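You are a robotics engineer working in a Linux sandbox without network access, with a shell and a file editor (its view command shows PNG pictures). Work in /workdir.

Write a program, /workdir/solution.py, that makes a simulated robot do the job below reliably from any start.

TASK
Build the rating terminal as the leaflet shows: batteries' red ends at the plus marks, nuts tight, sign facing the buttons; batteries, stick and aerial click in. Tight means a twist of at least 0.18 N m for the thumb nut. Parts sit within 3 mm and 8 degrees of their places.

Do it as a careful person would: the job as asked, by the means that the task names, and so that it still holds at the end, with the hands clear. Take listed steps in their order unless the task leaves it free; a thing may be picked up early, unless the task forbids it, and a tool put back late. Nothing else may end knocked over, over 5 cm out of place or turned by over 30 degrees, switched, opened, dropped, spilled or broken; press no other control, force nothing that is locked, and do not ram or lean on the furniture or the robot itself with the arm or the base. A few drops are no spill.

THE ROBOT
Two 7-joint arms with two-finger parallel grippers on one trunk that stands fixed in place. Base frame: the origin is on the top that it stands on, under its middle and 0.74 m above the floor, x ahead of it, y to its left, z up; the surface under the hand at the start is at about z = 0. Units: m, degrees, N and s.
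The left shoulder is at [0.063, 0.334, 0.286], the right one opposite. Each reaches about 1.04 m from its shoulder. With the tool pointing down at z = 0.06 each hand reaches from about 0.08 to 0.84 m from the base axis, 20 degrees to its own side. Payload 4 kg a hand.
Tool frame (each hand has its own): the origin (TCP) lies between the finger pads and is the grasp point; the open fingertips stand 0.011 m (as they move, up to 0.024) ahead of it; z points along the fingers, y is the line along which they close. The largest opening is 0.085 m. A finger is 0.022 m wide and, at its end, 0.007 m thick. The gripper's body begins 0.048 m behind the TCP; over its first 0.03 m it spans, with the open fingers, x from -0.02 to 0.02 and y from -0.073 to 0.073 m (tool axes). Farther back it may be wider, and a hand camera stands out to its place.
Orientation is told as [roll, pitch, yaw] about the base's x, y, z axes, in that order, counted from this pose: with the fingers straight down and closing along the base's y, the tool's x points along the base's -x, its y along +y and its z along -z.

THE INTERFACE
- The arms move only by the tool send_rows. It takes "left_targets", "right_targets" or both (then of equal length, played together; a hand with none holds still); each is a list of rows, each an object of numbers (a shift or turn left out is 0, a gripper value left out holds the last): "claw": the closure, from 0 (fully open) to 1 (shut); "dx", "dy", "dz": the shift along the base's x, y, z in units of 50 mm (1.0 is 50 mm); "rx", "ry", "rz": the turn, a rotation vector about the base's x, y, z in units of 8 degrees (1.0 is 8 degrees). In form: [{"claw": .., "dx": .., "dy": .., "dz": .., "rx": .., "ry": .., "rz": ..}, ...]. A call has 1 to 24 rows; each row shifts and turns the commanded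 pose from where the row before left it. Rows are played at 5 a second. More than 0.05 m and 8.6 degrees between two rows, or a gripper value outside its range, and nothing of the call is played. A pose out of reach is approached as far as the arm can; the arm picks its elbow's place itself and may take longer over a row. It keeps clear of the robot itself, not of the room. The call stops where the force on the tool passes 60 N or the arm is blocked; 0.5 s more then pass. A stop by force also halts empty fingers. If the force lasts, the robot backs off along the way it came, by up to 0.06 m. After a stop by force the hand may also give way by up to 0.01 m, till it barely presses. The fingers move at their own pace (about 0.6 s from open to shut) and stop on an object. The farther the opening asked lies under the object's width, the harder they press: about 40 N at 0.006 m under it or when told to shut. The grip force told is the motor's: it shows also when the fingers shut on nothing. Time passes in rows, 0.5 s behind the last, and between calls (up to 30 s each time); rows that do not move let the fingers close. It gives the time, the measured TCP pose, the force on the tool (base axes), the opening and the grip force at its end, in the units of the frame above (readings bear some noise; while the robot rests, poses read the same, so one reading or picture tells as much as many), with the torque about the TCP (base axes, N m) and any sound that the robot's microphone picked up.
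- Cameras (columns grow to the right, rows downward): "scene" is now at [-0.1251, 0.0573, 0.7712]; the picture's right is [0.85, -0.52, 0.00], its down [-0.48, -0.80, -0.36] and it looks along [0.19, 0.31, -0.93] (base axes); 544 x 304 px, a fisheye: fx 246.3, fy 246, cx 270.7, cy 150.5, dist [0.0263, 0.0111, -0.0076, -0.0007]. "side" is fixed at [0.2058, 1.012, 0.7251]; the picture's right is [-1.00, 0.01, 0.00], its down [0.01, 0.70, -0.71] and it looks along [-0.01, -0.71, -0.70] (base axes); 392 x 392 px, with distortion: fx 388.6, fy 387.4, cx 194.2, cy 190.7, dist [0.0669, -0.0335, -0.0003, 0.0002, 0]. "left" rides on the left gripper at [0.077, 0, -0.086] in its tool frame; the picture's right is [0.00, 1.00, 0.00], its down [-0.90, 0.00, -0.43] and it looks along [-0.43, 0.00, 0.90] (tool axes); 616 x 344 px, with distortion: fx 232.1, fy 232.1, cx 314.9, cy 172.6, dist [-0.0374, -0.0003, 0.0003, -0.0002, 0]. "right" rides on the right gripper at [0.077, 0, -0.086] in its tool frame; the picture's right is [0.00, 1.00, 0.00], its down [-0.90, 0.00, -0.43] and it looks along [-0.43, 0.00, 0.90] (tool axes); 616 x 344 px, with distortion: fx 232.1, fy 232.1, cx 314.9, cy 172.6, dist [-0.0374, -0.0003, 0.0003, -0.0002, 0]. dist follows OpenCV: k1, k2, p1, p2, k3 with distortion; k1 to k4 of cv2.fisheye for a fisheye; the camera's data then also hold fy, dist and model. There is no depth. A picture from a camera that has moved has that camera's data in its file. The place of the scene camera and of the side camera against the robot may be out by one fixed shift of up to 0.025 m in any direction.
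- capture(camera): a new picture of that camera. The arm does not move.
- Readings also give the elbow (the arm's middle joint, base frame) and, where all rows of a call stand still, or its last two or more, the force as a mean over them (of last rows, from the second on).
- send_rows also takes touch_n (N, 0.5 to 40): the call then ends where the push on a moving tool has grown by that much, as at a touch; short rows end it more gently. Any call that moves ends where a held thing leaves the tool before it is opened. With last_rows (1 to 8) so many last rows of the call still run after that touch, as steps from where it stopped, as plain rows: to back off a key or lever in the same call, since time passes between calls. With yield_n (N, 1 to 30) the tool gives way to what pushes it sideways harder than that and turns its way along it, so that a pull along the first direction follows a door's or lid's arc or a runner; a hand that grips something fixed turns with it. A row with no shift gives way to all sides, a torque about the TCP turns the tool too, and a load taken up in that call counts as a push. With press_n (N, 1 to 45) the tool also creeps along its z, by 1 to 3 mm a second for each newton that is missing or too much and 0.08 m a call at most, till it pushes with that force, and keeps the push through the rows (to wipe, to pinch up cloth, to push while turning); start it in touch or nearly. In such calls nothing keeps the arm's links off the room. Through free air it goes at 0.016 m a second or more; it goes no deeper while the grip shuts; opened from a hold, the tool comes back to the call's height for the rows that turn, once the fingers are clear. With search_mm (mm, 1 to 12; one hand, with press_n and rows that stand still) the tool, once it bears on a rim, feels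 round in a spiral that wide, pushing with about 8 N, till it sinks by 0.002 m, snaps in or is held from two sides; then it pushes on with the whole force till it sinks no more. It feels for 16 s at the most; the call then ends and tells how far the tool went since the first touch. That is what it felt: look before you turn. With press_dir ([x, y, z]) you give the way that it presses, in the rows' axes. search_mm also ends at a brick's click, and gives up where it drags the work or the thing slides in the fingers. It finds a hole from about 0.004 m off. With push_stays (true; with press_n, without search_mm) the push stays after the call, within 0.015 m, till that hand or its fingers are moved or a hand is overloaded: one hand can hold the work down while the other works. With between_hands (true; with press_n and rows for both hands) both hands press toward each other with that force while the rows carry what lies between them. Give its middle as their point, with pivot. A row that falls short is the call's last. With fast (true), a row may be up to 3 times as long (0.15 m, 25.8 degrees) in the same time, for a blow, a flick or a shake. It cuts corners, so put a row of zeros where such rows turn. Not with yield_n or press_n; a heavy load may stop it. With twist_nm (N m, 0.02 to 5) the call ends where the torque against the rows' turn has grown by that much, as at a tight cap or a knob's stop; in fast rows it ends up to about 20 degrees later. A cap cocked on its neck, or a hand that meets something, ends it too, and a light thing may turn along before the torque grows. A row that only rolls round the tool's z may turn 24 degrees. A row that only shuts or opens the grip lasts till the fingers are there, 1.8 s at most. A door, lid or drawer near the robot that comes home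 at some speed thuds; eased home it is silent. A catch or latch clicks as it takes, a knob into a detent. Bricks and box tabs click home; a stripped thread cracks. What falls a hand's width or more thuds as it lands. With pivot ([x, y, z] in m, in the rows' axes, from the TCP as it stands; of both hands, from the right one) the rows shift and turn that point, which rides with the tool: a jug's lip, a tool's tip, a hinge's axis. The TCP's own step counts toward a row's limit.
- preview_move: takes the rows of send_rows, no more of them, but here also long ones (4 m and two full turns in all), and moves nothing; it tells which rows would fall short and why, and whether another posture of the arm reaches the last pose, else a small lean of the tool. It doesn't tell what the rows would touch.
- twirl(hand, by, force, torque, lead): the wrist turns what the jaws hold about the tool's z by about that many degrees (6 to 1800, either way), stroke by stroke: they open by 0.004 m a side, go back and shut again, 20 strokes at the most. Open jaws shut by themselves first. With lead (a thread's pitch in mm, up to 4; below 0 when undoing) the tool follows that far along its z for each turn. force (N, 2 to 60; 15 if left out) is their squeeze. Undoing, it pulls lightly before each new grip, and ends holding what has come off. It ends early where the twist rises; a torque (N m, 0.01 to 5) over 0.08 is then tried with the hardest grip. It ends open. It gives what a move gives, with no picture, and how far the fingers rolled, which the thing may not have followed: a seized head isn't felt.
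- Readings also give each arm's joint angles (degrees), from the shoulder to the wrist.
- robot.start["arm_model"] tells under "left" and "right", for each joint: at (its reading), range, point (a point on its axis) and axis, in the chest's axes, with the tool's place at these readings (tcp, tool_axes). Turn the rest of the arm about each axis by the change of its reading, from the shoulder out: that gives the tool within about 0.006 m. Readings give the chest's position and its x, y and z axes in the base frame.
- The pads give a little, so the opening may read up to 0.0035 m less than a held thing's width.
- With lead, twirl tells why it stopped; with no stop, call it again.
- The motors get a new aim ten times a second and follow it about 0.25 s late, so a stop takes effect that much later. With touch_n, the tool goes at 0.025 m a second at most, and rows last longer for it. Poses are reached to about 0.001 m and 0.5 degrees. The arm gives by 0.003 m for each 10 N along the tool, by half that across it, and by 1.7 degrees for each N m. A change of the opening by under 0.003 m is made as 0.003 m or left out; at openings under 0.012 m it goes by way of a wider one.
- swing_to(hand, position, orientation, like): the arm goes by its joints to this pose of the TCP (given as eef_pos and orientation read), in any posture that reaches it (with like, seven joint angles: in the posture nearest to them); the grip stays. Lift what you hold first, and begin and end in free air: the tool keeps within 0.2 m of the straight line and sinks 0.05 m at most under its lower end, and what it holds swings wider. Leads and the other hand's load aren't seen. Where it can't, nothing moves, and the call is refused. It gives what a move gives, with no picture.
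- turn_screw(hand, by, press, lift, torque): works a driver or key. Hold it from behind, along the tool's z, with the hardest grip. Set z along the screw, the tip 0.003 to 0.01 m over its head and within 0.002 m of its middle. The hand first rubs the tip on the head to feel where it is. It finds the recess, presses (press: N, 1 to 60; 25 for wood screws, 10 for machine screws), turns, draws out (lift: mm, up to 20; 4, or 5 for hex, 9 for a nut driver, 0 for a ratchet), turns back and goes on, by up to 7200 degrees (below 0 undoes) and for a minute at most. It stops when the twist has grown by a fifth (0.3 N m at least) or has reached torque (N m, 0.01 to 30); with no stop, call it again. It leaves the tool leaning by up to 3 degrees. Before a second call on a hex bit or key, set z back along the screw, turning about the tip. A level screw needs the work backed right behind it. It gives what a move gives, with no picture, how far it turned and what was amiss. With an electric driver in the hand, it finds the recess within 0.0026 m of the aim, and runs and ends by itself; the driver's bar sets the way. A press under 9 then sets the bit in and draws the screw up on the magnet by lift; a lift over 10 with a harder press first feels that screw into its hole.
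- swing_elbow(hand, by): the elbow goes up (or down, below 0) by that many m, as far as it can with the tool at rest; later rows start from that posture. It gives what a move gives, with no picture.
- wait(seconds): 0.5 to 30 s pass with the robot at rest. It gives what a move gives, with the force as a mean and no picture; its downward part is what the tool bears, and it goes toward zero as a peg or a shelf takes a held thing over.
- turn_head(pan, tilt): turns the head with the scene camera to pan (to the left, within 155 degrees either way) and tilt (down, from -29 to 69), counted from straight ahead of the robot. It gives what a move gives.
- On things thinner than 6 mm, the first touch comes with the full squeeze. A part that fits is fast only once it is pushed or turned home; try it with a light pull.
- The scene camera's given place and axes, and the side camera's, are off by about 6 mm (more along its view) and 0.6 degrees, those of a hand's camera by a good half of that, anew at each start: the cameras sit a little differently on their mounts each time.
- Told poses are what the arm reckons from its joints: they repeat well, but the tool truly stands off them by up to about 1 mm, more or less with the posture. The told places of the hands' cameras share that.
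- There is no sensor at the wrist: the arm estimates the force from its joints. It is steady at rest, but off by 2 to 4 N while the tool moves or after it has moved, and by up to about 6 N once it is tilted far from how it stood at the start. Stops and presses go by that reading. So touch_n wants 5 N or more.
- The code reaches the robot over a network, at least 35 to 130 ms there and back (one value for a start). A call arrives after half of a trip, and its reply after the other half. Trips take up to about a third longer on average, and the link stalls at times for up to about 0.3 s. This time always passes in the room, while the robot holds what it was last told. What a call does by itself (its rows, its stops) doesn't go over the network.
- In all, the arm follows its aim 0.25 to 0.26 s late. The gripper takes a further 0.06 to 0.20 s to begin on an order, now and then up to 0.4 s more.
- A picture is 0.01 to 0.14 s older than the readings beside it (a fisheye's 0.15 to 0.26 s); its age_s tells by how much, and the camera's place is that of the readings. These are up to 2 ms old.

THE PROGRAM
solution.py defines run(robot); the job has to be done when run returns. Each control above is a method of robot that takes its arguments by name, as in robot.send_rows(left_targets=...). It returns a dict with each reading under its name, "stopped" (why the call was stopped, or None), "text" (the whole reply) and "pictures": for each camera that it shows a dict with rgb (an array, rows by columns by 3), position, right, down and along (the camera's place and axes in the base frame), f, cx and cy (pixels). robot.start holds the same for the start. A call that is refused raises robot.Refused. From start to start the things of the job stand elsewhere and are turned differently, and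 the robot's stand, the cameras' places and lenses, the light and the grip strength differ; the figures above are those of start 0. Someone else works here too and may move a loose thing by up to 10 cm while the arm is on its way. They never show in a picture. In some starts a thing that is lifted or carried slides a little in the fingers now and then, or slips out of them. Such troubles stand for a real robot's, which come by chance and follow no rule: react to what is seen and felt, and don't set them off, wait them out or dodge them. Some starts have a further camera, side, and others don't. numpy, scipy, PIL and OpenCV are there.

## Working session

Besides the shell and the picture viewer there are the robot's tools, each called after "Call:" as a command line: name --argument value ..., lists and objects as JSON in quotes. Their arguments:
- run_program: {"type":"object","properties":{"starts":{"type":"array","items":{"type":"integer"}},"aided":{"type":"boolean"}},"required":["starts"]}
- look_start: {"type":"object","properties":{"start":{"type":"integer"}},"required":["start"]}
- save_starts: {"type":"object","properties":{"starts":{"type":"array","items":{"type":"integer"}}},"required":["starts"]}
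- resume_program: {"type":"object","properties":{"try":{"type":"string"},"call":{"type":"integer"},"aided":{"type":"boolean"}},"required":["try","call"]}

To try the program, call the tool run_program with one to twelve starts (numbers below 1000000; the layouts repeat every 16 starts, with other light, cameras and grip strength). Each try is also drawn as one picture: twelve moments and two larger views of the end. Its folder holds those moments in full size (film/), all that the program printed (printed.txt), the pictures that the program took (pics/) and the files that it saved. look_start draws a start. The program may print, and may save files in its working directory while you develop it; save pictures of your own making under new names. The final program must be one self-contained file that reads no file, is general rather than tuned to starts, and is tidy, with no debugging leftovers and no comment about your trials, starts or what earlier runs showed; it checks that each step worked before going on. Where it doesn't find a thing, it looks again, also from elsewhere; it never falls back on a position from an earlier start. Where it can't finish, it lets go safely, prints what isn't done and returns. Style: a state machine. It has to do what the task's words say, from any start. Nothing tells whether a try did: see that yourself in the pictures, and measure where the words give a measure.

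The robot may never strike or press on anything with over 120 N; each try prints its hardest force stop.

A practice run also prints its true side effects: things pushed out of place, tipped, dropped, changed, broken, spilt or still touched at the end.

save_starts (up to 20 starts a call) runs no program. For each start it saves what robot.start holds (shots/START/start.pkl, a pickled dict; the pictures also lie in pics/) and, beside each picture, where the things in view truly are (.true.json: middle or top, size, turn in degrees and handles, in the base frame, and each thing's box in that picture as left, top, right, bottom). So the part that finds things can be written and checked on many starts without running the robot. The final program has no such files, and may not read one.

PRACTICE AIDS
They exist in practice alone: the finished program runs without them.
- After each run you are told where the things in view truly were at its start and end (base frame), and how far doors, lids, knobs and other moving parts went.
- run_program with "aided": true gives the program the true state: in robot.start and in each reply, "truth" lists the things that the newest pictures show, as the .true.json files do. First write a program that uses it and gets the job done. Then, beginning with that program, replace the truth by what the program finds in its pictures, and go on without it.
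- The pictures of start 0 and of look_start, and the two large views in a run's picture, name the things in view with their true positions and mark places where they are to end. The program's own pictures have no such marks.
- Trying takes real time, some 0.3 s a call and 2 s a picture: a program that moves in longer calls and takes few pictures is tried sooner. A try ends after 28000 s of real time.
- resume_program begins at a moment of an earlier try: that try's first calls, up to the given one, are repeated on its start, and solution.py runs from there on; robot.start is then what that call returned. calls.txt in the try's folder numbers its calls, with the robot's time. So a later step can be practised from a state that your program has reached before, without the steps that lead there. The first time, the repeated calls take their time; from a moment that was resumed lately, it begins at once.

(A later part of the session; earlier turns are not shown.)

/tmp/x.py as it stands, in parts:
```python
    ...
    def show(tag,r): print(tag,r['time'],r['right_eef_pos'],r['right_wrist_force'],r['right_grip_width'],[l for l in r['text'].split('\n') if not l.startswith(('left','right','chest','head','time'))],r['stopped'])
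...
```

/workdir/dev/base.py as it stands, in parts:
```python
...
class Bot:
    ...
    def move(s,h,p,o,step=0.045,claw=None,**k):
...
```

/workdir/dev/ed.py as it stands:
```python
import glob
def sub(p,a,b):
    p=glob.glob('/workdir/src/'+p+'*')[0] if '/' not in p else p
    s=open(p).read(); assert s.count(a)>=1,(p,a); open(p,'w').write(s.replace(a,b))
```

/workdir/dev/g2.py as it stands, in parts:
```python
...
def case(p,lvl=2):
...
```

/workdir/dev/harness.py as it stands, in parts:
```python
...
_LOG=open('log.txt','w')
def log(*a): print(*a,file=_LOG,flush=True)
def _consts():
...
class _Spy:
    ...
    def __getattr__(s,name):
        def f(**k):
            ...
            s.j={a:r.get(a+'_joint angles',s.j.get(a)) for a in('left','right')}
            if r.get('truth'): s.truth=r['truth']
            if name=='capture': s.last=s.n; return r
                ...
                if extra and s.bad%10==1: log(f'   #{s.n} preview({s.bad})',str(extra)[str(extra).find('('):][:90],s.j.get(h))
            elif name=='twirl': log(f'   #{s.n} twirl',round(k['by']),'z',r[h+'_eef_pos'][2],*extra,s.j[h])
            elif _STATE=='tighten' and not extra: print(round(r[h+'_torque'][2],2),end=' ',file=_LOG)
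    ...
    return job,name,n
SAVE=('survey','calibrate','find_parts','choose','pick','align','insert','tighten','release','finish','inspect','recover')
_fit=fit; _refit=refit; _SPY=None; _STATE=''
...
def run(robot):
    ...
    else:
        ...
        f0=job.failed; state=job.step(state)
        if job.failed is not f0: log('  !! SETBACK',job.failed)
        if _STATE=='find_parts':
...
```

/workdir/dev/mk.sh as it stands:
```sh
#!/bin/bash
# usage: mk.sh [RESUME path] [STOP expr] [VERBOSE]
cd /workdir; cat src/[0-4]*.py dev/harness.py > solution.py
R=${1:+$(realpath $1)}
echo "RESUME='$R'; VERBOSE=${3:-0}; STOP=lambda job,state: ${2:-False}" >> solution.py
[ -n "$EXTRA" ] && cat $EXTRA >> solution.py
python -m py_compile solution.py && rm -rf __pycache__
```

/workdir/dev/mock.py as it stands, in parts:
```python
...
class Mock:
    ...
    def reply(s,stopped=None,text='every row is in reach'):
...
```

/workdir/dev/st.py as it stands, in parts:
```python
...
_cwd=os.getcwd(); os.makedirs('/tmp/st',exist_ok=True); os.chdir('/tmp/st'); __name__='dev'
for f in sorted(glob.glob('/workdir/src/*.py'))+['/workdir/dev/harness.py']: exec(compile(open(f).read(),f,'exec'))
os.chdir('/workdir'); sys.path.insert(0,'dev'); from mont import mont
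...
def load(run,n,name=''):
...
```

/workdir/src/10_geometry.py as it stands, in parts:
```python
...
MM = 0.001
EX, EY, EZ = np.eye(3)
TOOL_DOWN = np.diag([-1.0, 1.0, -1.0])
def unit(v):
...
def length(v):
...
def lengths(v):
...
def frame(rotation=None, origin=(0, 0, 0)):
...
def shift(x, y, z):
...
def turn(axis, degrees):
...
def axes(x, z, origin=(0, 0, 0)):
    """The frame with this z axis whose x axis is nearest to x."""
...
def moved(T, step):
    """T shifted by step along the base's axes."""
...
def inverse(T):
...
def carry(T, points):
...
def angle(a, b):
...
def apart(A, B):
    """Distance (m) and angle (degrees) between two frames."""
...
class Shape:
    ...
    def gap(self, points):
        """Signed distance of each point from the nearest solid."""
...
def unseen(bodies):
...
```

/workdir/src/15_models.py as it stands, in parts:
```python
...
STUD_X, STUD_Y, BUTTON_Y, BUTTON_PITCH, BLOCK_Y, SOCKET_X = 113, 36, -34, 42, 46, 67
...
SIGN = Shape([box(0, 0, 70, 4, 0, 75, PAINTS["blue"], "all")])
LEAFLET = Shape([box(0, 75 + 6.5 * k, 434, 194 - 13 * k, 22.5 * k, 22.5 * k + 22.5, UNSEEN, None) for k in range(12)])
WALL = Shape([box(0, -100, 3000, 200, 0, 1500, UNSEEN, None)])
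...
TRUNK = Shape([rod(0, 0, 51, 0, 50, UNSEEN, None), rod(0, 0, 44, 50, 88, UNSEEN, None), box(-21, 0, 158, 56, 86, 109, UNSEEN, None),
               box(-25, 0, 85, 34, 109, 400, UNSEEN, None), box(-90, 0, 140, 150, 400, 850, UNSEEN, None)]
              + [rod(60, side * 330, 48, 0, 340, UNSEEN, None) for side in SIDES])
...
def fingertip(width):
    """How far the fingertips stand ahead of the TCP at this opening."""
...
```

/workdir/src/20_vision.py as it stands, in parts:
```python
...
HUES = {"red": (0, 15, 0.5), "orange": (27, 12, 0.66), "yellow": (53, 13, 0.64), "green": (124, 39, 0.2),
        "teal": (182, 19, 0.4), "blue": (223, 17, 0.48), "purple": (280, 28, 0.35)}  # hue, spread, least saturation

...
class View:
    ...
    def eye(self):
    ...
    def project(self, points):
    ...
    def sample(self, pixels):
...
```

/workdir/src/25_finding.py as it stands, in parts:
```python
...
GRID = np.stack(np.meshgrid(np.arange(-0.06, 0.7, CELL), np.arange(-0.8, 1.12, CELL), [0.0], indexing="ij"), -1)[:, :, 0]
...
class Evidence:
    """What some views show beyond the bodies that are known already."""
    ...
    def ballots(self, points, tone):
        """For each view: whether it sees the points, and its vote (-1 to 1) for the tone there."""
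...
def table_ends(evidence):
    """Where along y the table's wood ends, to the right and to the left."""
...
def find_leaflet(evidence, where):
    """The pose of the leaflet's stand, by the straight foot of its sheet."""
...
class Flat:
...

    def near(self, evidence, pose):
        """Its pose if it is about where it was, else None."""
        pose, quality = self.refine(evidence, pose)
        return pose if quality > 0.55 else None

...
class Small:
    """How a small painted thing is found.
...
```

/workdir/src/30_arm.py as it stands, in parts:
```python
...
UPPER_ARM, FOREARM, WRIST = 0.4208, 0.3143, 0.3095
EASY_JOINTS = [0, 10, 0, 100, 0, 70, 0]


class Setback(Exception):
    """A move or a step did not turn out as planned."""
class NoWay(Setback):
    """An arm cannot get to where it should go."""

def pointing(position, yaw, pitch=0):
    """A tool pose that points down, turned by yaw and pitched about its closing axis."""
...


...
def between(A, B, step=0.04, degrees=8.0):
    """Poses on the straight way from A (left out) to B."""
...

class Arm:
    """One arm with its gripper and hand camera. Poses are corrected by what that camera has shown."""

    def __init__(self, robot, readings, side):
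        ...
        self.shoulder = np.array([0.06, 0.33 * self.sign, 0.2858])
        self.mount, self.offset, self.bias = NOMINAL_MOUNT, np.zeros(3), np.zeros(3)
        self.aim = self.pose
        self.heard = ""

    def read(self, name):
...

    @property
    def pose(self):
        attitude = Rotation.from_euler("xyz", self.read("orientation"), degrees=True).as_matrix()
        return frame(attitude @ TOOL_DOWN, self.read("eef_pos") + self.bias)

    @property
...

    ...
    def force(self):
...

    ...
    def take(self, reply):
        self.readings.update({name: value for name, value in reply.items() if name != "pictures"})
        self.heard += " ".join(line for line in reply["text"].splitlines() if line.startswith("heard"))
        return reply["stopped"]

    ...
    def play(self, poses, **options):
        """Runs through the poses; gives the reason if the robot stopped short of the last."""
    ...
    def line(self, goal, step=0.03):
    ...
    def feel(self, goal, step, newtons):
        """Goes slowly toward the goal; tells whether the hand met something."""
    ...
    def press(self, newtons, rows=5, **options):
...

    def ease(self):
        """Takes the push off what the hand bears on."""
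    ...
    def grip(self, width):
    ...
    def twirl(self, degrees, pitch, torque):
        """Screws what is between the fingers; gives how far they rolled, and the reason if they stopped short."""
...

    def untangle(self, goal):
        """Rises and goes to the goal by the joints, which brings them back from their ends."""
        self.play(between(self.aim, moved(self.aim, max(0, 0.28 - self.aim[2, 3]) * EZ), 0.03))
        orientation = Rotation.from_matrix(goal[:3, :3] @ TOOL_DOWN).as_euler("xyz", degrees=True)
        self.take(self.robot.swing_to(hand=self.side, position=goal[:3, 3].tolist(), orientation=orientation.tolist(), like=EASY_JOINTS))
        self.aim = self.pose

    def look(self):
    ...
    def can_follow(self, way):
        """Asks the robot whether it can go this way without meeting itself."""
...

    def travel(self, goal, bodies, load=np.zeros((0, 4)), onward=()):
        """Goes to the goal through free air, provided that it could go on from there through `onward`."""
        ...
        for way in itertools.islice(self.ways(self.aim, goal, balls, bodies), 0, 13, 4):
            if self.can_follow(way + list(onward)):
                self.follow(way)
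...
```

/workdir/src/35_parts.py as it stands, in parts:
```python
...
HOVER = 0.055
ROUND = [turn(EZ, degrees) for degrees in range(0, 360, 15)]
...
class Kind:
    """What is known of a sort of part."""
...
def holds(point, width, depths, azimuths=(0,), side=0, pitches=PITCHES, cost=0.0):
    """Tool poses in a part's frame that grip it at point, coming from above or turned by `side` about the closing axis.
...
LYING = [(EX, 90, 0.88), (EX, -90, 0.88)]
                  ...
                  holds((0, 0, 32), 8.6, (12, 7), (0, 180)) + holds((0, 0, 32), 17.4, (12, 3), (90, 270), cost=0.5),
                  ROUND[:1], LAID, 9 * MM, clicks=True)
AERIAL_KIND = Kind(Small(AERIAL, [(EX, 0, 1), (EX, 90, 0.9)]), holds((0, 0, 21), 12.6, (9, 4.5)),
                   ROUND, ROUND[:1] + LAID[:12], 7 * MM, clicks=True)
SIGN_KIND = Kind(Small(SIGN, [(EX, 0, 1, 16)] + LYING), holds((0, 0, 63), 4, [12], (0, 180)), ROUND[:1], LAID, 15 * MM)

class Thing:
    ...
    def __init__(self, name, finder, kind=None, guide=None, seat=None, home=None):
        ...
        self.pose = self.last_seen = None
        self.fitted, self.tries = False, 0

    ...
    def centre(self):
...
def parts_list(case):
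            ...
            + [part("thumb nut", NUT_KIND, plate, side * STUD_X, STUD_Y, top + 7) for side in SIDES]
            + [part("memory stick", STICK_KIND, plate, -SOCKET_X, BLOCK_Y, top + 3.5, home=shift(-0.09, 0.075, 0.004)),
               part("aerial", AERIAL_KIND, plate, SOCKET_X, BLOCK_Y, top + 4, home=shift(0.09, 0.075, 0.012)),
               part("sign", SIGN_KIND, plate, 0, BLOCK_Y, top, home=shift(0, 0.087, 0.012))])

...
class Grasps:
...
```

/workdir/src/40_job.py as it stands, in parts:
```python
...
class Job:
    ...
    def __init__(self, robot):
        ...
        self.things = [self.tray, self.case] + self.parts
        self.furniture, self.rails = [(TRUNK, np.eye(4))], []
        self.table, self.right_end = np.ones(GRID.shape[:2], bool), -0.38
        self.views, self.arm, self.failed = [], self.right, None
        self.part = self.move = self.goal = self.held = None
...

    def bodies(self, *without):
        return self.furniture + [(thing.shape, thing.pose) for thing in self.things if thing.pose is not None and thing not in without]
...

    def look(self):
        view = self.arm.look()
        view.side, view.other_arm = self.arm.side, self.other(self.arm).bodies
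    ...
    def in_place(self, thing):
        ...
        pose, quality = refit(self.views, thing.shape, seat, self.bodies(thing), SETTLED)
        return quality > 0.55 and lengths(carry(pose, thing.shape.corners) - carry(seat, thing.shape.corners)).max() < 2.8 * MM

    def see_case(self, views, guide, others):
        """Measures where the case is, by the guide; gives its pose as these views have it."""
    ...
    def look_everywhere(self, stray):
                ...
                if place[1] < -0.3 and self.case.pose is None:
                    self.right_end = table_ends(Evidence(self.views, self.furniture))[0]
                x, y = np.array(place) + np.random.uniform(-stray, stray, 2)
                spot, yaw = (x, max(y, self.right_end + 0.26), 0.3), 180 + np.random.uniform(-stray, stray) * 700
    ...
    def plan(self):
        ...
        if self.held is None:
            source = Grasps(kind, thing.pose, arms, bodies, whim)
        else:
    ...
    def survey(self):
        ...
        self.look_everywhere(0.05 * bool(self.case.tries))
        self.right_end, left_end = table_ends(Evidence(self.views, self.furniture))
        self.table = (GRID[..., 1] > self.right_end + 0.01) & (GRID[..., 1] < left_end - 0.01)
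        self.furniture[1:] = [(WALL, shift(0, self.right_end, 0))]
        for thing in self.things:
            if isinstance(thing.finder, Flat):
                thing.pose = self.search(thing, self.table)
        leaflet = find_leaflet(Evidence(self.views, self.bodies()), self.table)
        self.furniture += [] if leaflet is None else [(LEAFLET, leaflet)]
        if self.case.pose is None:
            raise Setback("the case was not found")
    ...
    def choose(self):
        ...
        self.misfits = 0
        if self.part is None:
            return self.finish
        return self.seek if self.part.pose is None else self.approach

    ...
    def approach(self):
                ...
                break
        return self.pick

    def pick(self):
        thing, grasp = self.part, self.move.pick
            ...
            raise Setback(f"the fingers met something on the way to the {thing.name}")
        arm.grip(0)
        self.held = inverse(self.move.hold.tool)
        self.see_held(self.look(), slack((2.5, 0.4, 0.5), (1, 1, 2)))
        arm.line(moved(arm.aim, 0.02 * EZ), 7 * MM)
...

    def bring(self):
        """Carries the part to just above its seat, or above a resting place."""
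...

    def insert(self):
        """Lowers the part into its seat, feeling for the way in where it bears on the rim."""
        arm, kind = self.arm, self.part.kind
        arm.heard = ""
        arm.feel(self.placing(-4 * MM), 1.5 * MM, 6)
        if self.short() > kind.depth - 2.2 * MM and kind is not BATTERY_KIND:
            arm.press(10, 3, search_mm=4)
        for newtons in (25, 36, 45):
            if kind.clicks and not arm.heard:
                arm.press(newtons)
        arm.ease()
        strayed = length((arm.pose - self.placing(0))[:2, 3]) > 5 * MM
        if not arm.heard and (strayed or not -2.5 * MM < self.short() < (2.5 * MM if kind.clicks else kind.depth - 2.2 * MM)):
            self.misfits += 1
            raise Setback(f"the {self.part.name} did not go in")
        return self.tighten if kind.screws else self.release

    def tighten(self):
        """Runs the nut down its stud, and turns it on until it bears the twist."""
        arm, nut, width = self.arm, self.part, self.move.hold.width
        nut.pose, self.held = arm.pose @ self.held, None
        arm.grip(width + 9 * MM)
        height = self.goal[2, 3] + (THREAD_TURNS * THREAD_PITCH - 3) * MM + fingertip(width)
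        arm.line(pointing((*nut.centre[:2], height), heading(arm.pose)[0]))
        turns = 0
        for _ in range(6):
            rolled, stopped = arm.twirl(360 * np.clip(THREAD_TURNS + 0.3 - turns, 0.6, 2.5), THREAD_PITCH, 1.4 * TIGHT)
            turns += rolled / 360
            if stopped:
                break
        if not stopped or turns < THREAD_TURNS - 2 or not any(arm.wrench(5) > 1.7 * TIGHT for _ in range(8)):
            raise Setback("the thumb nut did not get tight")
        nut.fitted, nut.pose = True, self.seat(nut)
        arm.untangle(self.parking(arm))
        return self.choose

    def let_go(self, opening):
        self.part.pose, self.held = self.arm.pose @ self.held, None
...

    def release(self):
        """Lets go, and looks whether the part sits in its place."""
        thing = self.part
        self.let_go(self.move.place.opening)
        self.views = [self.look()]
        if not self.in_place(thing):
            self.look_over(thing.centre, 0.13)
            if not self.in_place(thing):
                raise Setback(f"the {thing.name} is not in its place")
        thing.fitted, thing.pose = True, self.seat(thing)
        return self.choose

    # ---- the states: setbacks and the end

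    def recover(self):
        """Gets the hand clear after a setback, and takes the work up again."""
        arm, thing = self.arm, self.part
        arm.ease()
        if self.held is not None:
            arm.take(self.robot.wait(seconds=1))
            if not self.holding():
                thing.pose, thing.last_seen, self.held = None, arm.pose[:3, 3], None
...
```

View /tmp/o.png

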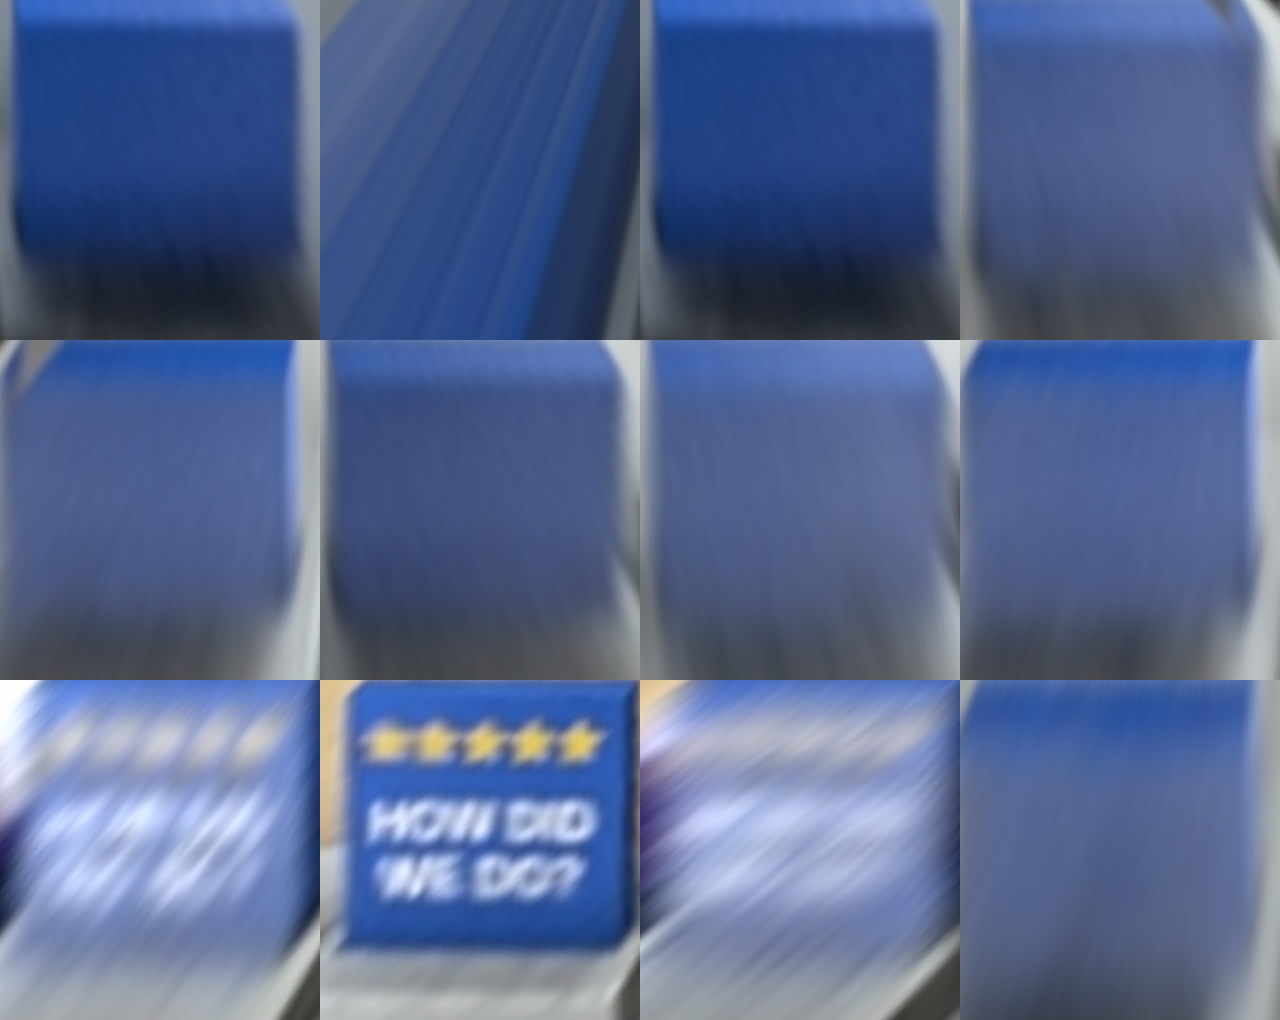

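```bash
cd /workdir && cp -r src /tmp/src_bak1 && cat > /tmp/e.py <<'E'
import sys; sys.path.insert(0,'dev')
from ed import sub
# ---- linkage
sub('30','''class Arm:
    """One arm''','''class Linkage:
    """An arm's chain of joints. It foresees the postures that a way leads to: the arm follows with the least motion."""

    def __init__(self, model, chest):
        self.points = np.vstack([model["point"], model["tcp"]]) + chest
        self.axes, self.at, self.attitude = unit(model["axis"]), np.array(model["at"]), np.array(model["tool_axes"]).T
        self.ends = np.abs(model["range"]).max(1)

    def chain(self, postures):
        """For rows of joint angles: the places of the joints and the TCP, the tool's attitude, and the Jacobian."""
        own = Rotation.from_rotvec(((postures - self.at).T[..., None] * self.axes[:, None]).reshape(-1, 3), degrees=True)
        turns = np.array(list(itertools.accumulate(own.as_matrix().reshape(7, -1, 3, 3), np.matmul)))
        links = np.einsum("knij,kj->nki", turns, np.diff(self.points, axis=0))
        points = self.points[0] + np.pad(links.cumsum(1), ((0, 0), (1, 0), (0, 0)))
        hinges = np.einsum("knij,kj->nki", turns, self.axes)
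        jacobian = np.concatenate([np.cross(hinges, points[:, -1:] - points[:, :-1]), hinges], 2).swapaxes(1, 2)
        return points, turns[-1] @ self.attitude, jacobian

    def toward(self, postures, pose):
        points, attitudes, J = self.chain(postures)
        miss = np.c_[pose[:3, 3] - points[:, -1], Rotation.from_matrix(pose[:3, :3] @ attitudes.swapaxes(1, 2)).as_rotvec()]
        motion = J.swapaxes(1, 2) @ np.linalg.solve(J @ J.swapaxes(1, 2) + 1e-5 * np.eye(6), miss[..., None])
        return postures + np.degrees(motion[..., 0])

    def swivels(self, posture, pose, count):
        """Postures that keep the tool at its pose, in order: count small steps to either side of the given one."""
        found = collections.deque([np.array(posture)])
        for side, add in ((-1, found.appendleft), (1, found.append)):
            posture = found[-1]
            free = side * np.linalg.svd(self.chain(posture[None])[2][0])[2][-1]
            for _ in range(count):
                onward = np.linalg.svd(self.chain(posture[None])[2][0])[2][-1]
                free = onward * np.sign(onward @ free)
                posture = self.toward(posture[None] + 6 * free, pose)[0]
                add(posture)
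        return np.array(found)

    def unease(self, postures, bodies):
        """For each posture: how near it is to the joints' ends or its elbow to a body (1 is too near), and how askew it is."""
        _, shoulder, _, elbow, _, wrist = self.chain(postures)[0].swapaxes(0, 1)[:6]
        gaps = np.min([shape.gap(carry(inverse(T), elbow)) for shape, T in bodies], 0)
        spare = np.delete(self.ends - np.abs(postures), 3, 1).min(1)
        aside = ((elbow - shoulder) * unit(np.cross(wrist - shoulder, EZ))).sum(1)
        return np.maximum(np.maximum((0.14 - gaps) / 0.075, (30 - spare) / 28), 0), np.abs(aside) / 0.15


class Arm:
    """One arm''')
sub('30','''        self.mount, self.offset, self.bias = NOMINAL''','''        self.linkage = Linkage(readings["arm_model"][side], readings["chest position"])
        self.mount, self.offset, self.bias = NOMINAL''')
sub('30','''    def untangle(self, goal):
        """Rises and goes to the goal by the joints, which brings them back from their ends."""
        self.play(between(self.aim, moved(self.aim, max(0, 0.28 - self.aim[2, 3]) * EZ), 0.03))
        orientation = Rotation.from_matrix(goal[:3, :3] @ TOOL_DOWN).as_euler("xyz", degrees=True)
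        self.take(self.robot.swing_to(hand=self.side, position=goal[:3, 3].tolist(), orientation=orientation.tolist(), like=EASY_JOINTS))
        self.aim = self.pose
''','''    def swing(self, goal, posture):
        orientation = Rotation.from_matrix(goal[:3, :3] @ TOOL_DOWN).as_euler("xyz", degrees=True)
        self.take(self.robot.swing_to(hand=self.side, position=(goal[:3, 3] - self.bias).tolist(),
                                      orientation=orientation.tolist(), like=np.array(posture, float).tolist()))
        self.aim = self.pose

    def untangle(self, goal):
        """Rises and goes to the goal by the joints, which brings them back from their ends."""
        self.play(between(self.aim, moved(self.aim, max(0, 0.28 - self.aim[2, 3]) * EZ), 0.03))
        self.swing(goal, (0, 10, 0, 100, 0, 70, 0))
''')
sub('30','''EASY_JOINTS = [0, 10, 0, 100, 0, 70, 0]
''','')
sub('30','''    def travel(self, goal''','''    def set_elbow(self, way, bodies, now=24):
        """Swivels the elbow to where it will fare best along the way; tells whether it will do there."""
        pose, furniture = self.aim, [bodies[index] for index in unseen(bodies)]
        starts = self.linkage.swivels(self.read("joint angles"), pose, now)
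        courses = np.array(list(itertools.accumulate(way, self.linkage.toward, initial=starts)))
        near, askew = (values.reshape(courses.shape[:2]) for values in self.linkage.unease(courses.reshape(-1, 7), furniture))
        on_the_swivel = np.r_[np.maximum.accumulate(near[0, now::-1])[:0:-1], np.maximum.accumulate(near[0, now:])]
        effort = np.abs(np.arange(len(starts)) - now)
        costs = 3 * near.max(0) ** 2 + (3 * near ** 2 + askew ** 2).mean(0) + askew[-1] ** 2 + 0.3 * (effort > 0) + 0.02 * effort
        costs[np.maximum(on_the_swivel, near.max(0)) > max(1, near[0, now] + 0.02)] = np.inf
        best = costs.argmin()
        if np.isinf(costs[best]):
            return False
        for index in np.linspace(now, best, 1 + (effort[best] + 3) // 4)[1:]:
            self.swing(pose, starts[round(index)])
        return True

    def travel(self, goal''')
sub('30','if self.can_follow(way + list(onward)):','if self.set_elbow(way + list(onward), bodies) and self.can_follow(way + list(onward)):')
sub('30','''        self.heard += " ".join(line for line in reply["text"].splitlines() if line.startswith("heard"))''',
'''        self.clicked |= any(line.startswith("heard") and ("snap" in line or "click" in line) for line in reply["text"].splitlines())''')
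sub('30','self.heard = ""','self.clicked = False')
sub('30','''    def ease(self):''','''    def press_to_click(self):
        """Presses ever harder until something clicks, and eases off."""
        for newtons in (25, 36, 45):
            if not self.clicked:
                self.press(newtons)
        for _ in range(4):
            if not self.clicked and self.force[2] < 51:
                self.play([moved(self.aim, -MM * EZ)])
        self.aim = self.pose
        self.ease()

    def ease(self):''')
# ---- parts
sub('20','"blue": (223, 17, 0.48)','"blue": (223, 17, 0.38)')
sub('25','''    def near(self, evidence, pose):
        """Its pose if it is about where it was, else None."""
        pose, merit =''','''    def near(self, evidence, pose):
        """Its pose if it is about where it was, else None."""
        pose, merit =''')
open('src/25_finding.py','a').write('''

class Printed(Small):
    """How the sign is found: of the four poses that have the same outline, the one that has its stars where they show."""

    STARS = np.array([(x, -2.1, z) for x in range(-26, 27, 2) for z in (62, 64, 66)]) * MM

    def stars(self, evidence, T):
        """How well (-1 to 1) the views show yellow on blue at the place of the stars; 0 if none shows that place."""
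        points, votes = carry(T, self.STARS), []
        for view, (seen, _) in zip(evidence.views, evidence.ballots(points[None], "blue")):
            if seen.mean() > 0.6 and unit(points.mean(0) - view.eye) @ T[:3, 1] > 0.2:
                red, _, blue = view.sample(view.project(points[None]))[seen].T
                votes.append(np.clip(5 * np.percentile((red - blue) / (blue + 10), 80) + 1.2, -1, 1))
        return sum(votes) / (len(votes) + 0.1)

    def righted(self, evidence, pose):
        middle = frame(None, self.shape.middle)
        poses = [pose] + [pose @ middle @ turn(axis, 180) @ inverse(middle) for axis in (EZ, EY, EX)]
        return poses[np.argmax([self.stars(evidence, T) - 0.1 * rank for rank, T in enumerate(poses)])]

    def confirm(self, evidence, guesses):
        pose, merit = super().confirm(evidence, guesses)
        return pose if pose is None else self.righted(evidence, pose), merit
''')
sub('35','SIGN_KIND = Kind(Small(SIGN, [(EX, 0, 1, 16)] + LYING), holds((0, 0, 63), 4, [12], (0, 180)), ROUND[:1], LAID, 15 * MM)','SIGN_KIND = Kind(Printed(SIGN, [(EX, 0, 1, 15)] + LYING), holds((0, 0, 63), 4, [12], (0, 180)), ROUND[:1], LAID, 14 * MM)')
sub('35','ROUND[:1], LAID, 9 * MM, clicks','ROUND[:1], LAID, 7.2 * MM, clicks')
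sub('35','top + 3.5,','top + 5.2,')
sub('35','0, BLOCK_Y, top, home','0, BLOCK_Y, top + 2, home')
sub('35','self.fitted, self.tries = False, 0','self.fitted, self.inspected, self.tries = False, False, 0')
# ---- job
sub('40','''        self.furniture, self.rails = [(TRUNK, np.eye(4))], []
        self.table, self.right_end = np.ones(GRID.shape[:2], bool), -0.38
''','''        self.table, self.right_end = np.ones(GRID.shape[:2], bool), min(-0.39, self.right.pose[1, 3] - 0.085)
        self.leaflet, self.rails = None, []
''')
sub('40','''    def bodies(self, *without):''','''    @property
    def furniture(self):
        return [(TRUNK, np.eye(4)), (WALL, shift(0, self.right_end, 0))] + ([] if self.leaflet is None else [(LEAFLET, self.leaflet)])

    def bodies(self, *without):''')
sub('40','''    def look(self):
        view = self.arm.look()''','''    def see_table(self):
        self.right_end, left_end = table_ends(Evidence(self.views, self.furniture[:1]))
        self.table = (GRID[..., 1] > self.right_end + 0.01) & (GRID[..., 1] < left_end - 0.01)

    def on_seat(self, thing):
        """Whether a part that is not yet fitted stands in or on its seat."""
        offset = thing.centre - carry(self.seat(thing), thing.shape.middle)
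        return length(offset[:2]) < 4 * MM and offset[2] < thing.kind.depth + 2 * MM

    def look(self):
        view = self.arm.look()''')
sub('40','''                    self.right_end = table_ends(Evidence(self.views, self.furniture))[0]
''','''                    self.see_table()
''')
sub('40','''        self.right_end, left_end = table_ends(Evidence(self.views, self.furniture))
        self.table = (GRID[..., 1] > self.right_end + 0.01) & (GRID[..., 1] < left_end - 0.01)
        self.furniture[1:] = [(WALL, shift(0, self.right_end, 0))]
''','''        self.see_table()
''')
sub('40','''        leaflet = find_leaflet(Evidence(self.views, self.bodies()), self.table)
        self.furniture += [] if leaflet is None else [(LEAFLET, leaflet)]
''','''        if self.leaflet is None:
            self.leaflet = find_leaflet(Evidence(self.views, self.bodies()), self.table)
''')
sub('40','''        return quality > 0.55 and lengths(carry(pose, thing.shape.corners) - carry(seat, thing.shape.corners)).max() < 2.8 * MM
''','''        if thing.kind is SIGN_KIND:
            pose = thing.finder.righted(Evidence(self.views, self.bodies(thing)), pose)
        seen, meant = carry(pose, thing.shape.corners), carry(seat, thing.shape.corners)
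        foot = meant[:, 2] < meant[:, 2].min() + 0.025
        return quality > 0.55 and lengths(seen - meant)[foot].max() < 2.8 * MM and apart(pose, seat)[1] < 7
''')
sub('40','source = Grasps(kind, thing.pose, arms, bodies, whim)','source = Grasps(kind, thing.pose, arms, bodies, whim, self.on_seat(thing))')
sub('40','''        if self.part is None:
            return self.finish
''','''        if (self.part is None or self.part.kind is PLATE_KIND) and self.unfastened():
            return self.inspect
        if self.part is None:
            return self.finish
''')
sub('40','''    def look(self):
        view = self.arm.look()''','''    def unfastened(self):
        """The fitted parts that only rest in their seats and have not been inspected since."""
        return [thing for thing in self.parts if thing.fitted and not (thing.inspected or thing.kind.clicks or thing.kind.screws)]

    def accept(self, thing):
        thing.fitted, thing.inspected, thing.pose = True, False, self.seat(thing)
        return self.choose

    def look(self):
        view = self.arm.look()''')
sub('40','''                break
        return self.pick
''','''                break
        if self.on_seat(thing) and thing.kind.clicks and angle(thing.pose[:3, 2], self.seat(thing)[:3, 2]) < 12:
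            return self.push_home
        if self.on_seat(thing) and not thing.kind.screws and self.in_place(thing):
            return self.accept(thing)
        return self.pick
''')
sub('40','''        arm.grip(0)
        self.held = inverse(self.move.hold.tool)
''','''        if thing.kind.screws and self.on_seat(thing):
            self.unscrew()
        arm.grip(0)
        self.held = inverse(self.move.hold.tool)
''')
sub('40','''    def bring(self):''','''    def unscrew(self):
        for _ in range(5):
            self.arm.twirl(-900, THREAD_PITCH, 0.7)
            if self.holding():
                return
        raise Setback("the thumb nut does not come off")

    def bring(self):''')
s=open('src/40_job.py').read()
a=s.index('    def insert(self):'); b=s.index('    def tighten(')
s=s[:a]+'''    def insert(self):
        """Lowers the part into its seat, feeling for the way in where it bears on the rim."""
        arm, thing, kind = self.arm, self.part, self.part.kind
        arm.clicked = False
        arm.feel(self.placing(-4 * MM), 1.5 * MM, 6)
        if self.short() > kind.depth - 2.2 * MM and kind is not BATTERY_KIND:
            arm.press(10, 3, search_mm=4)
        if kind.clicks:
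            arm.press_to_click()
        arm.ease()
        strayed = length((arm.pose - self.placing(0))[:2, 3]) > 5 * MM
        if not arm.clicked and (strayed or not -5 * MM < self.short() < kind.depth - 2.2 * MM):
            self.misfits += 1
            if kind is STICK_KIND and self.misfits == 2:
                thing.seat = thing.seat @ turn(EZ, 180)
            raise Setback(f"the {thing.name} did not go in")
        return self.tighten if kind.screws else self.release

    def push_home(self):
        """Presses a part that stands in its seat the rest of the way, with the shut fingertips on its top."""
        thing, arm = self.part, self.arm
        seated = np.r_[thing.centre[:2], carry(self.seat(thing), thing.shape.corners)[:, 2].max() + fingertip(0)]
        arm.grip(0)
        if not self.go_to_any([pointing(seated + 0.04 * EZ, yaw) for yaw in range(0, 360, 30)]):
            raise NoWay(f"the top of the {thing.name} is out of reach")
        arm.clicked = False
        touched = arm.feel(moved(arm.aim, -0.044 * EZ), 2 * MM, 6)
        if touched:
            arm.press_to_click()
        down = touched and abs(arm.pose[2, 3] - seated[2]) < 1.5 * MM
        arm.line(moved(arm.aim, HOVER * EZ), 0.02)
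        if not (arm.clicked or down):
            thing.stuck = True
            raise Setback(f"the {thing.name} does not click in")
        return self.accept(thing)

'''+s[b:]
a=s.index('    def release(self):'); b=s.index('    # ---- the states: setbacks')
s=s[:a]+'''    def release(self):
        """Lets go, and looks whether the part sits in its place."""
        thing = self.part
        self.let_go(self.move.place.opening)
        if thing.kind.clicks:
            return self.accept(thing) if self.arm.clicked else self.approach
        self.views = [self.look()]
        if not self.checked(thing):
            raise Setback(f"the {thing.name} is not in its place")
        return self.accept(thing)

    def inspect(self):
        """Looks from the front whether the parts that only rest in their seats are still there."""
        self.look_over(carry(self.case.pose, (0, -0.06, 0.03)), 0.17)
        for thing in self.unfastened():
            thing.inspected = True
            if not self.checked(thing):
                thing.fitted, thing.last_seen, thing.pose = False, thing.centre, None
        return self.choose

'''+s[b:]
s=s.replace('''    def see_case(self, views''','''    def checked(self, thing):
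        """Whether the latest views, or else closer ones, show a part at its seat."""
        if self.views and self.in_place(thing):
            return True
        self.look_over(thing.centre, 0.13)
        return bool(self.views) and self.in_place(thing)

    def see_case(self, views''')
s=s.replace('''        nut.fitted, nut.pose = True, self.seat(nut)
        arm.untangle(self.parking(arm))
        return self.choose
''','''        self.accept(nut)
        arm.untangle(self.parking(arm))
        return self.choose
''')
s=s.replace('''            thing.stuck = True
''','')
s=s.replace('''        if self.on_seat(thing) and thing.kind.clicks and angle(thing.pose[:3, 2], self.seat(thing)[:3, 2]) < 12:
            return self.push_home
        if self.on_seat(thing) and not thing.kind.screws and self.in_place(thing):
            return self.accept(thing)
''','''        if self.on_seat(thing) and angle(thing.pose[:3, 2], self.seat(thing)[:3, 2]) < 12:
            if thing.kind.clicks and not isinstance(self.failed, Stuck):
                return self.push_home
            if not (thing.kind.clicks or thing.kind.screws) and self.in_place(thing):
                return self.accept(thing)
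''')
s=s.replace('raise Setback(f"the {thing.name} does not click in")','raise Stuck(f"the {thing.name} does not click in")')
s=s.replace('''        thing.fitted, thing.inspected, thing.pose = True, False, self.seat(thing)
''','''        thing.fitted, thing.inspected, thing.pose, self.failed = True, False, self.seat(thing), None
''')
open('src/40_job.py','w').write(s)
sub('30','''def pointing(position''','''class Stuck(Setback):
    """A part stands in its seat but does not go home."""


def pointing(position''')
H='/workdir/dev/harness.py'
sub(H,"if job.failed is not f0: log","if job.failed is not f0 and job.failed: log")
sub(H,"elif name=='twirl':","elif name=='swing_to' and not extra: log(f'   #{s.n} swing {h[0]}',np.round(k['like']),np.round(np.array(s.j[h])-k['like']),np.round((np.array(r[h+'_eef_pos'])-k['position'])*1e3,1))\n            elif name=='twirl':")
sub(H,"            if r.get('truth')","            if name!='capture': print(s.n,name,*[(a[0],r[a+'_elbow'],s.j[a]) for a in ('left','right')],file=_ELB,flush=True)\n            if r.get('truth')")
sub(H,"def log(*a)","_ELB=open('elbow.txt','w')\ndef log(*a)")
sub(H,"'inspect','recover')","'inspect','recover','push_home')")
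E
python /tmp/e.py && dev/mk.sh && cat > /tmp/t.py <<'E'
exec(open('/workdir/dev/st.py').read())
data,model,chest=pickle.load(open('/workdir/runs/027_start0/ik.pkl','rb'))
L=Linkage(model['left'],chest)
tags=[d[0] for d in data]
for k in [i for i,t in enumerate(tags) if t.endswith('*')]:
    a,b=data[k-1],data[k]; q=np.array([a[3]])
    for P in between(a[2],b[2],.04,8): q=L.toward(q,P)
    print(b[0],np.round(q[0]-b[3]),b[3][-1],np.round((L.chain(np.array([b[3]]))[0][0,3]-b[4])*1e3))
import time; t=time.time(); S=L.swivels(data[0][3],data[0][2],24); print(time.time()-t); print(np.c_[S,L.chain(S)[0][:,3]*1e3,np.array(L.unease(S,[(TRUNK,np.eye(4))])).T][::6].round(1))
E
python /tmp/t.py
```

```text
e* [-2.  3.  2.  0. -1.  3.  3.] -94.0 [-0. -1. -0.]
f* [ 0.  0.  0.  0. -0.  0.  0.] -21.7 [ 0. -0. -1.]
loop* [ 1. -1. -1.  0.  1. -1. -1.] -117.8 [ 0. -0.  0.]
loop* [ 2. -1.  0.  0.  1. -1. -1.] -86.5 [1. 1. 0.]
loop* [-0.  0.  0.  0.  0.  0.  0.] -47.2 [ 1.  0. -0.]
loop* [-9. 21. 22. -0. -6. 26. 19.] -171.0 [-0.  0.  0.]
loop* [ 1. -0.  1.  0.  0. -0. -0.] -127.5 [ 0. -0.  0.]
loop* [ 2. -1.  1.  0.  1. -1. -1.] -93.0 [0. 0. 0.]
loop* [-0.  0.  0.  0.  0.  0.  0.] -54.3 [ 0. -0.  0.]
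loop* [-6. 15. 15. -0. -5. 18. 12.] -171.1 [-0. -0.  0.]
loop* [ 1. -0.  1.  0.  0. -0. -0.] -127.4 [-0.  0. -0.]
loop* [ 1. -1.  1.  0.  1. -1. -1.] -93.1 [ 0. -1.  0.]
loop* [-0.  0.  1.  0.  0.  0.  1.] -55.0 [0. 0. 0.]
loop* [-6. 15. 15. -0. -5. 18. 12.] -171.3 [-0.  0.  0.]
0.02257823944091797
[[ -51.4   16.1  -54.7   87.6   13.2   83.  -183.8  123.4  422.3  691.6    1.4    0.5]
 [ -32.1   11.2  -27.2   88.1    5.2   81.8 -175.4  123.8  377.   699.2    1.1    0.2]
 [ -10.     9.5    0.1   88.9   -0.    81.6 -169.9  127.2  347.2  700.9    0.9    0. ]
 [  12.5    9.6   27.3   89.6   -4.5   81.8 -164.8  132.6  320.1  700.3    0.7    0.2]
 [  33.6   12.2   54.9   90.3  -10.1   82.6 -158.   142.9  284.7  696.     0.5    0.4]
 [  47.6   20.8   81.5   90.5  -20.6   86.4 -145.5  172.7  222.5  677.     0.     0.8]
 [  48.    35.8  102.    90.6  -35.3   96.5 -127.9  238.   151.9  623.3    0.3    1.4]
 [  40.5   51.9  119.    90.4  -48.1  112.1 -111.3  324.1  123.9  541.1    0.9    1.7]
 [  29.1   66.   136.1   90.2  -57.3  131.   -96.1  405.5  156.3  453.     1.6    1.5]]
```

```bash
cd /workdir; ls; wc -l src/*.py; cat dev/mk.sh; cat dev/lg.sh; ls runs | tail -3
```

```text
dev
pics
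runs
shots
solution.py
src
start0
truthlib.py
v
    15 src/00_head.py
   333 src/10_geometry.py
   119 src/15_models.py
   255 src/20_vision.py
   267 src/25_finding.py
   316 src/30_arm.py
   188 src/35_parts.py
   536 src/40_job.py
  2029 total
#!/bin/bash
# usage: mk.sh [RESUME path] [STOP expr] [VERBOSE]
cd /workdir; cat src/[0-4]*.py dev/harness.py > solution.py
R=${1:+$(realpath $1)}
echo "RESUME='$R'; VERBOSE=${3:-0}; STOP=lambda job,state: ${2:-False}" >> solution.py
[ -n "$EXTRA" ] && cat $EXTRA >> solution.py
python -m py_compile solution.py && rm -rf __pycache__
#!/bin/bash
# compact log of a run: lg.sh 019 [start]
cat /workdir/runs/$1_start${2:-*}/log.txt | sed 's/the \(left\|right\) tool went since the first touch//; s/stopped in row [0-9]* (\(left\|right\) hand)//; s/, or is held from two sides.*//; s/  */ /g' | tr -d "{}'" | cut -c1-${W:-200}
025_start0
026_start0
027_start0
```

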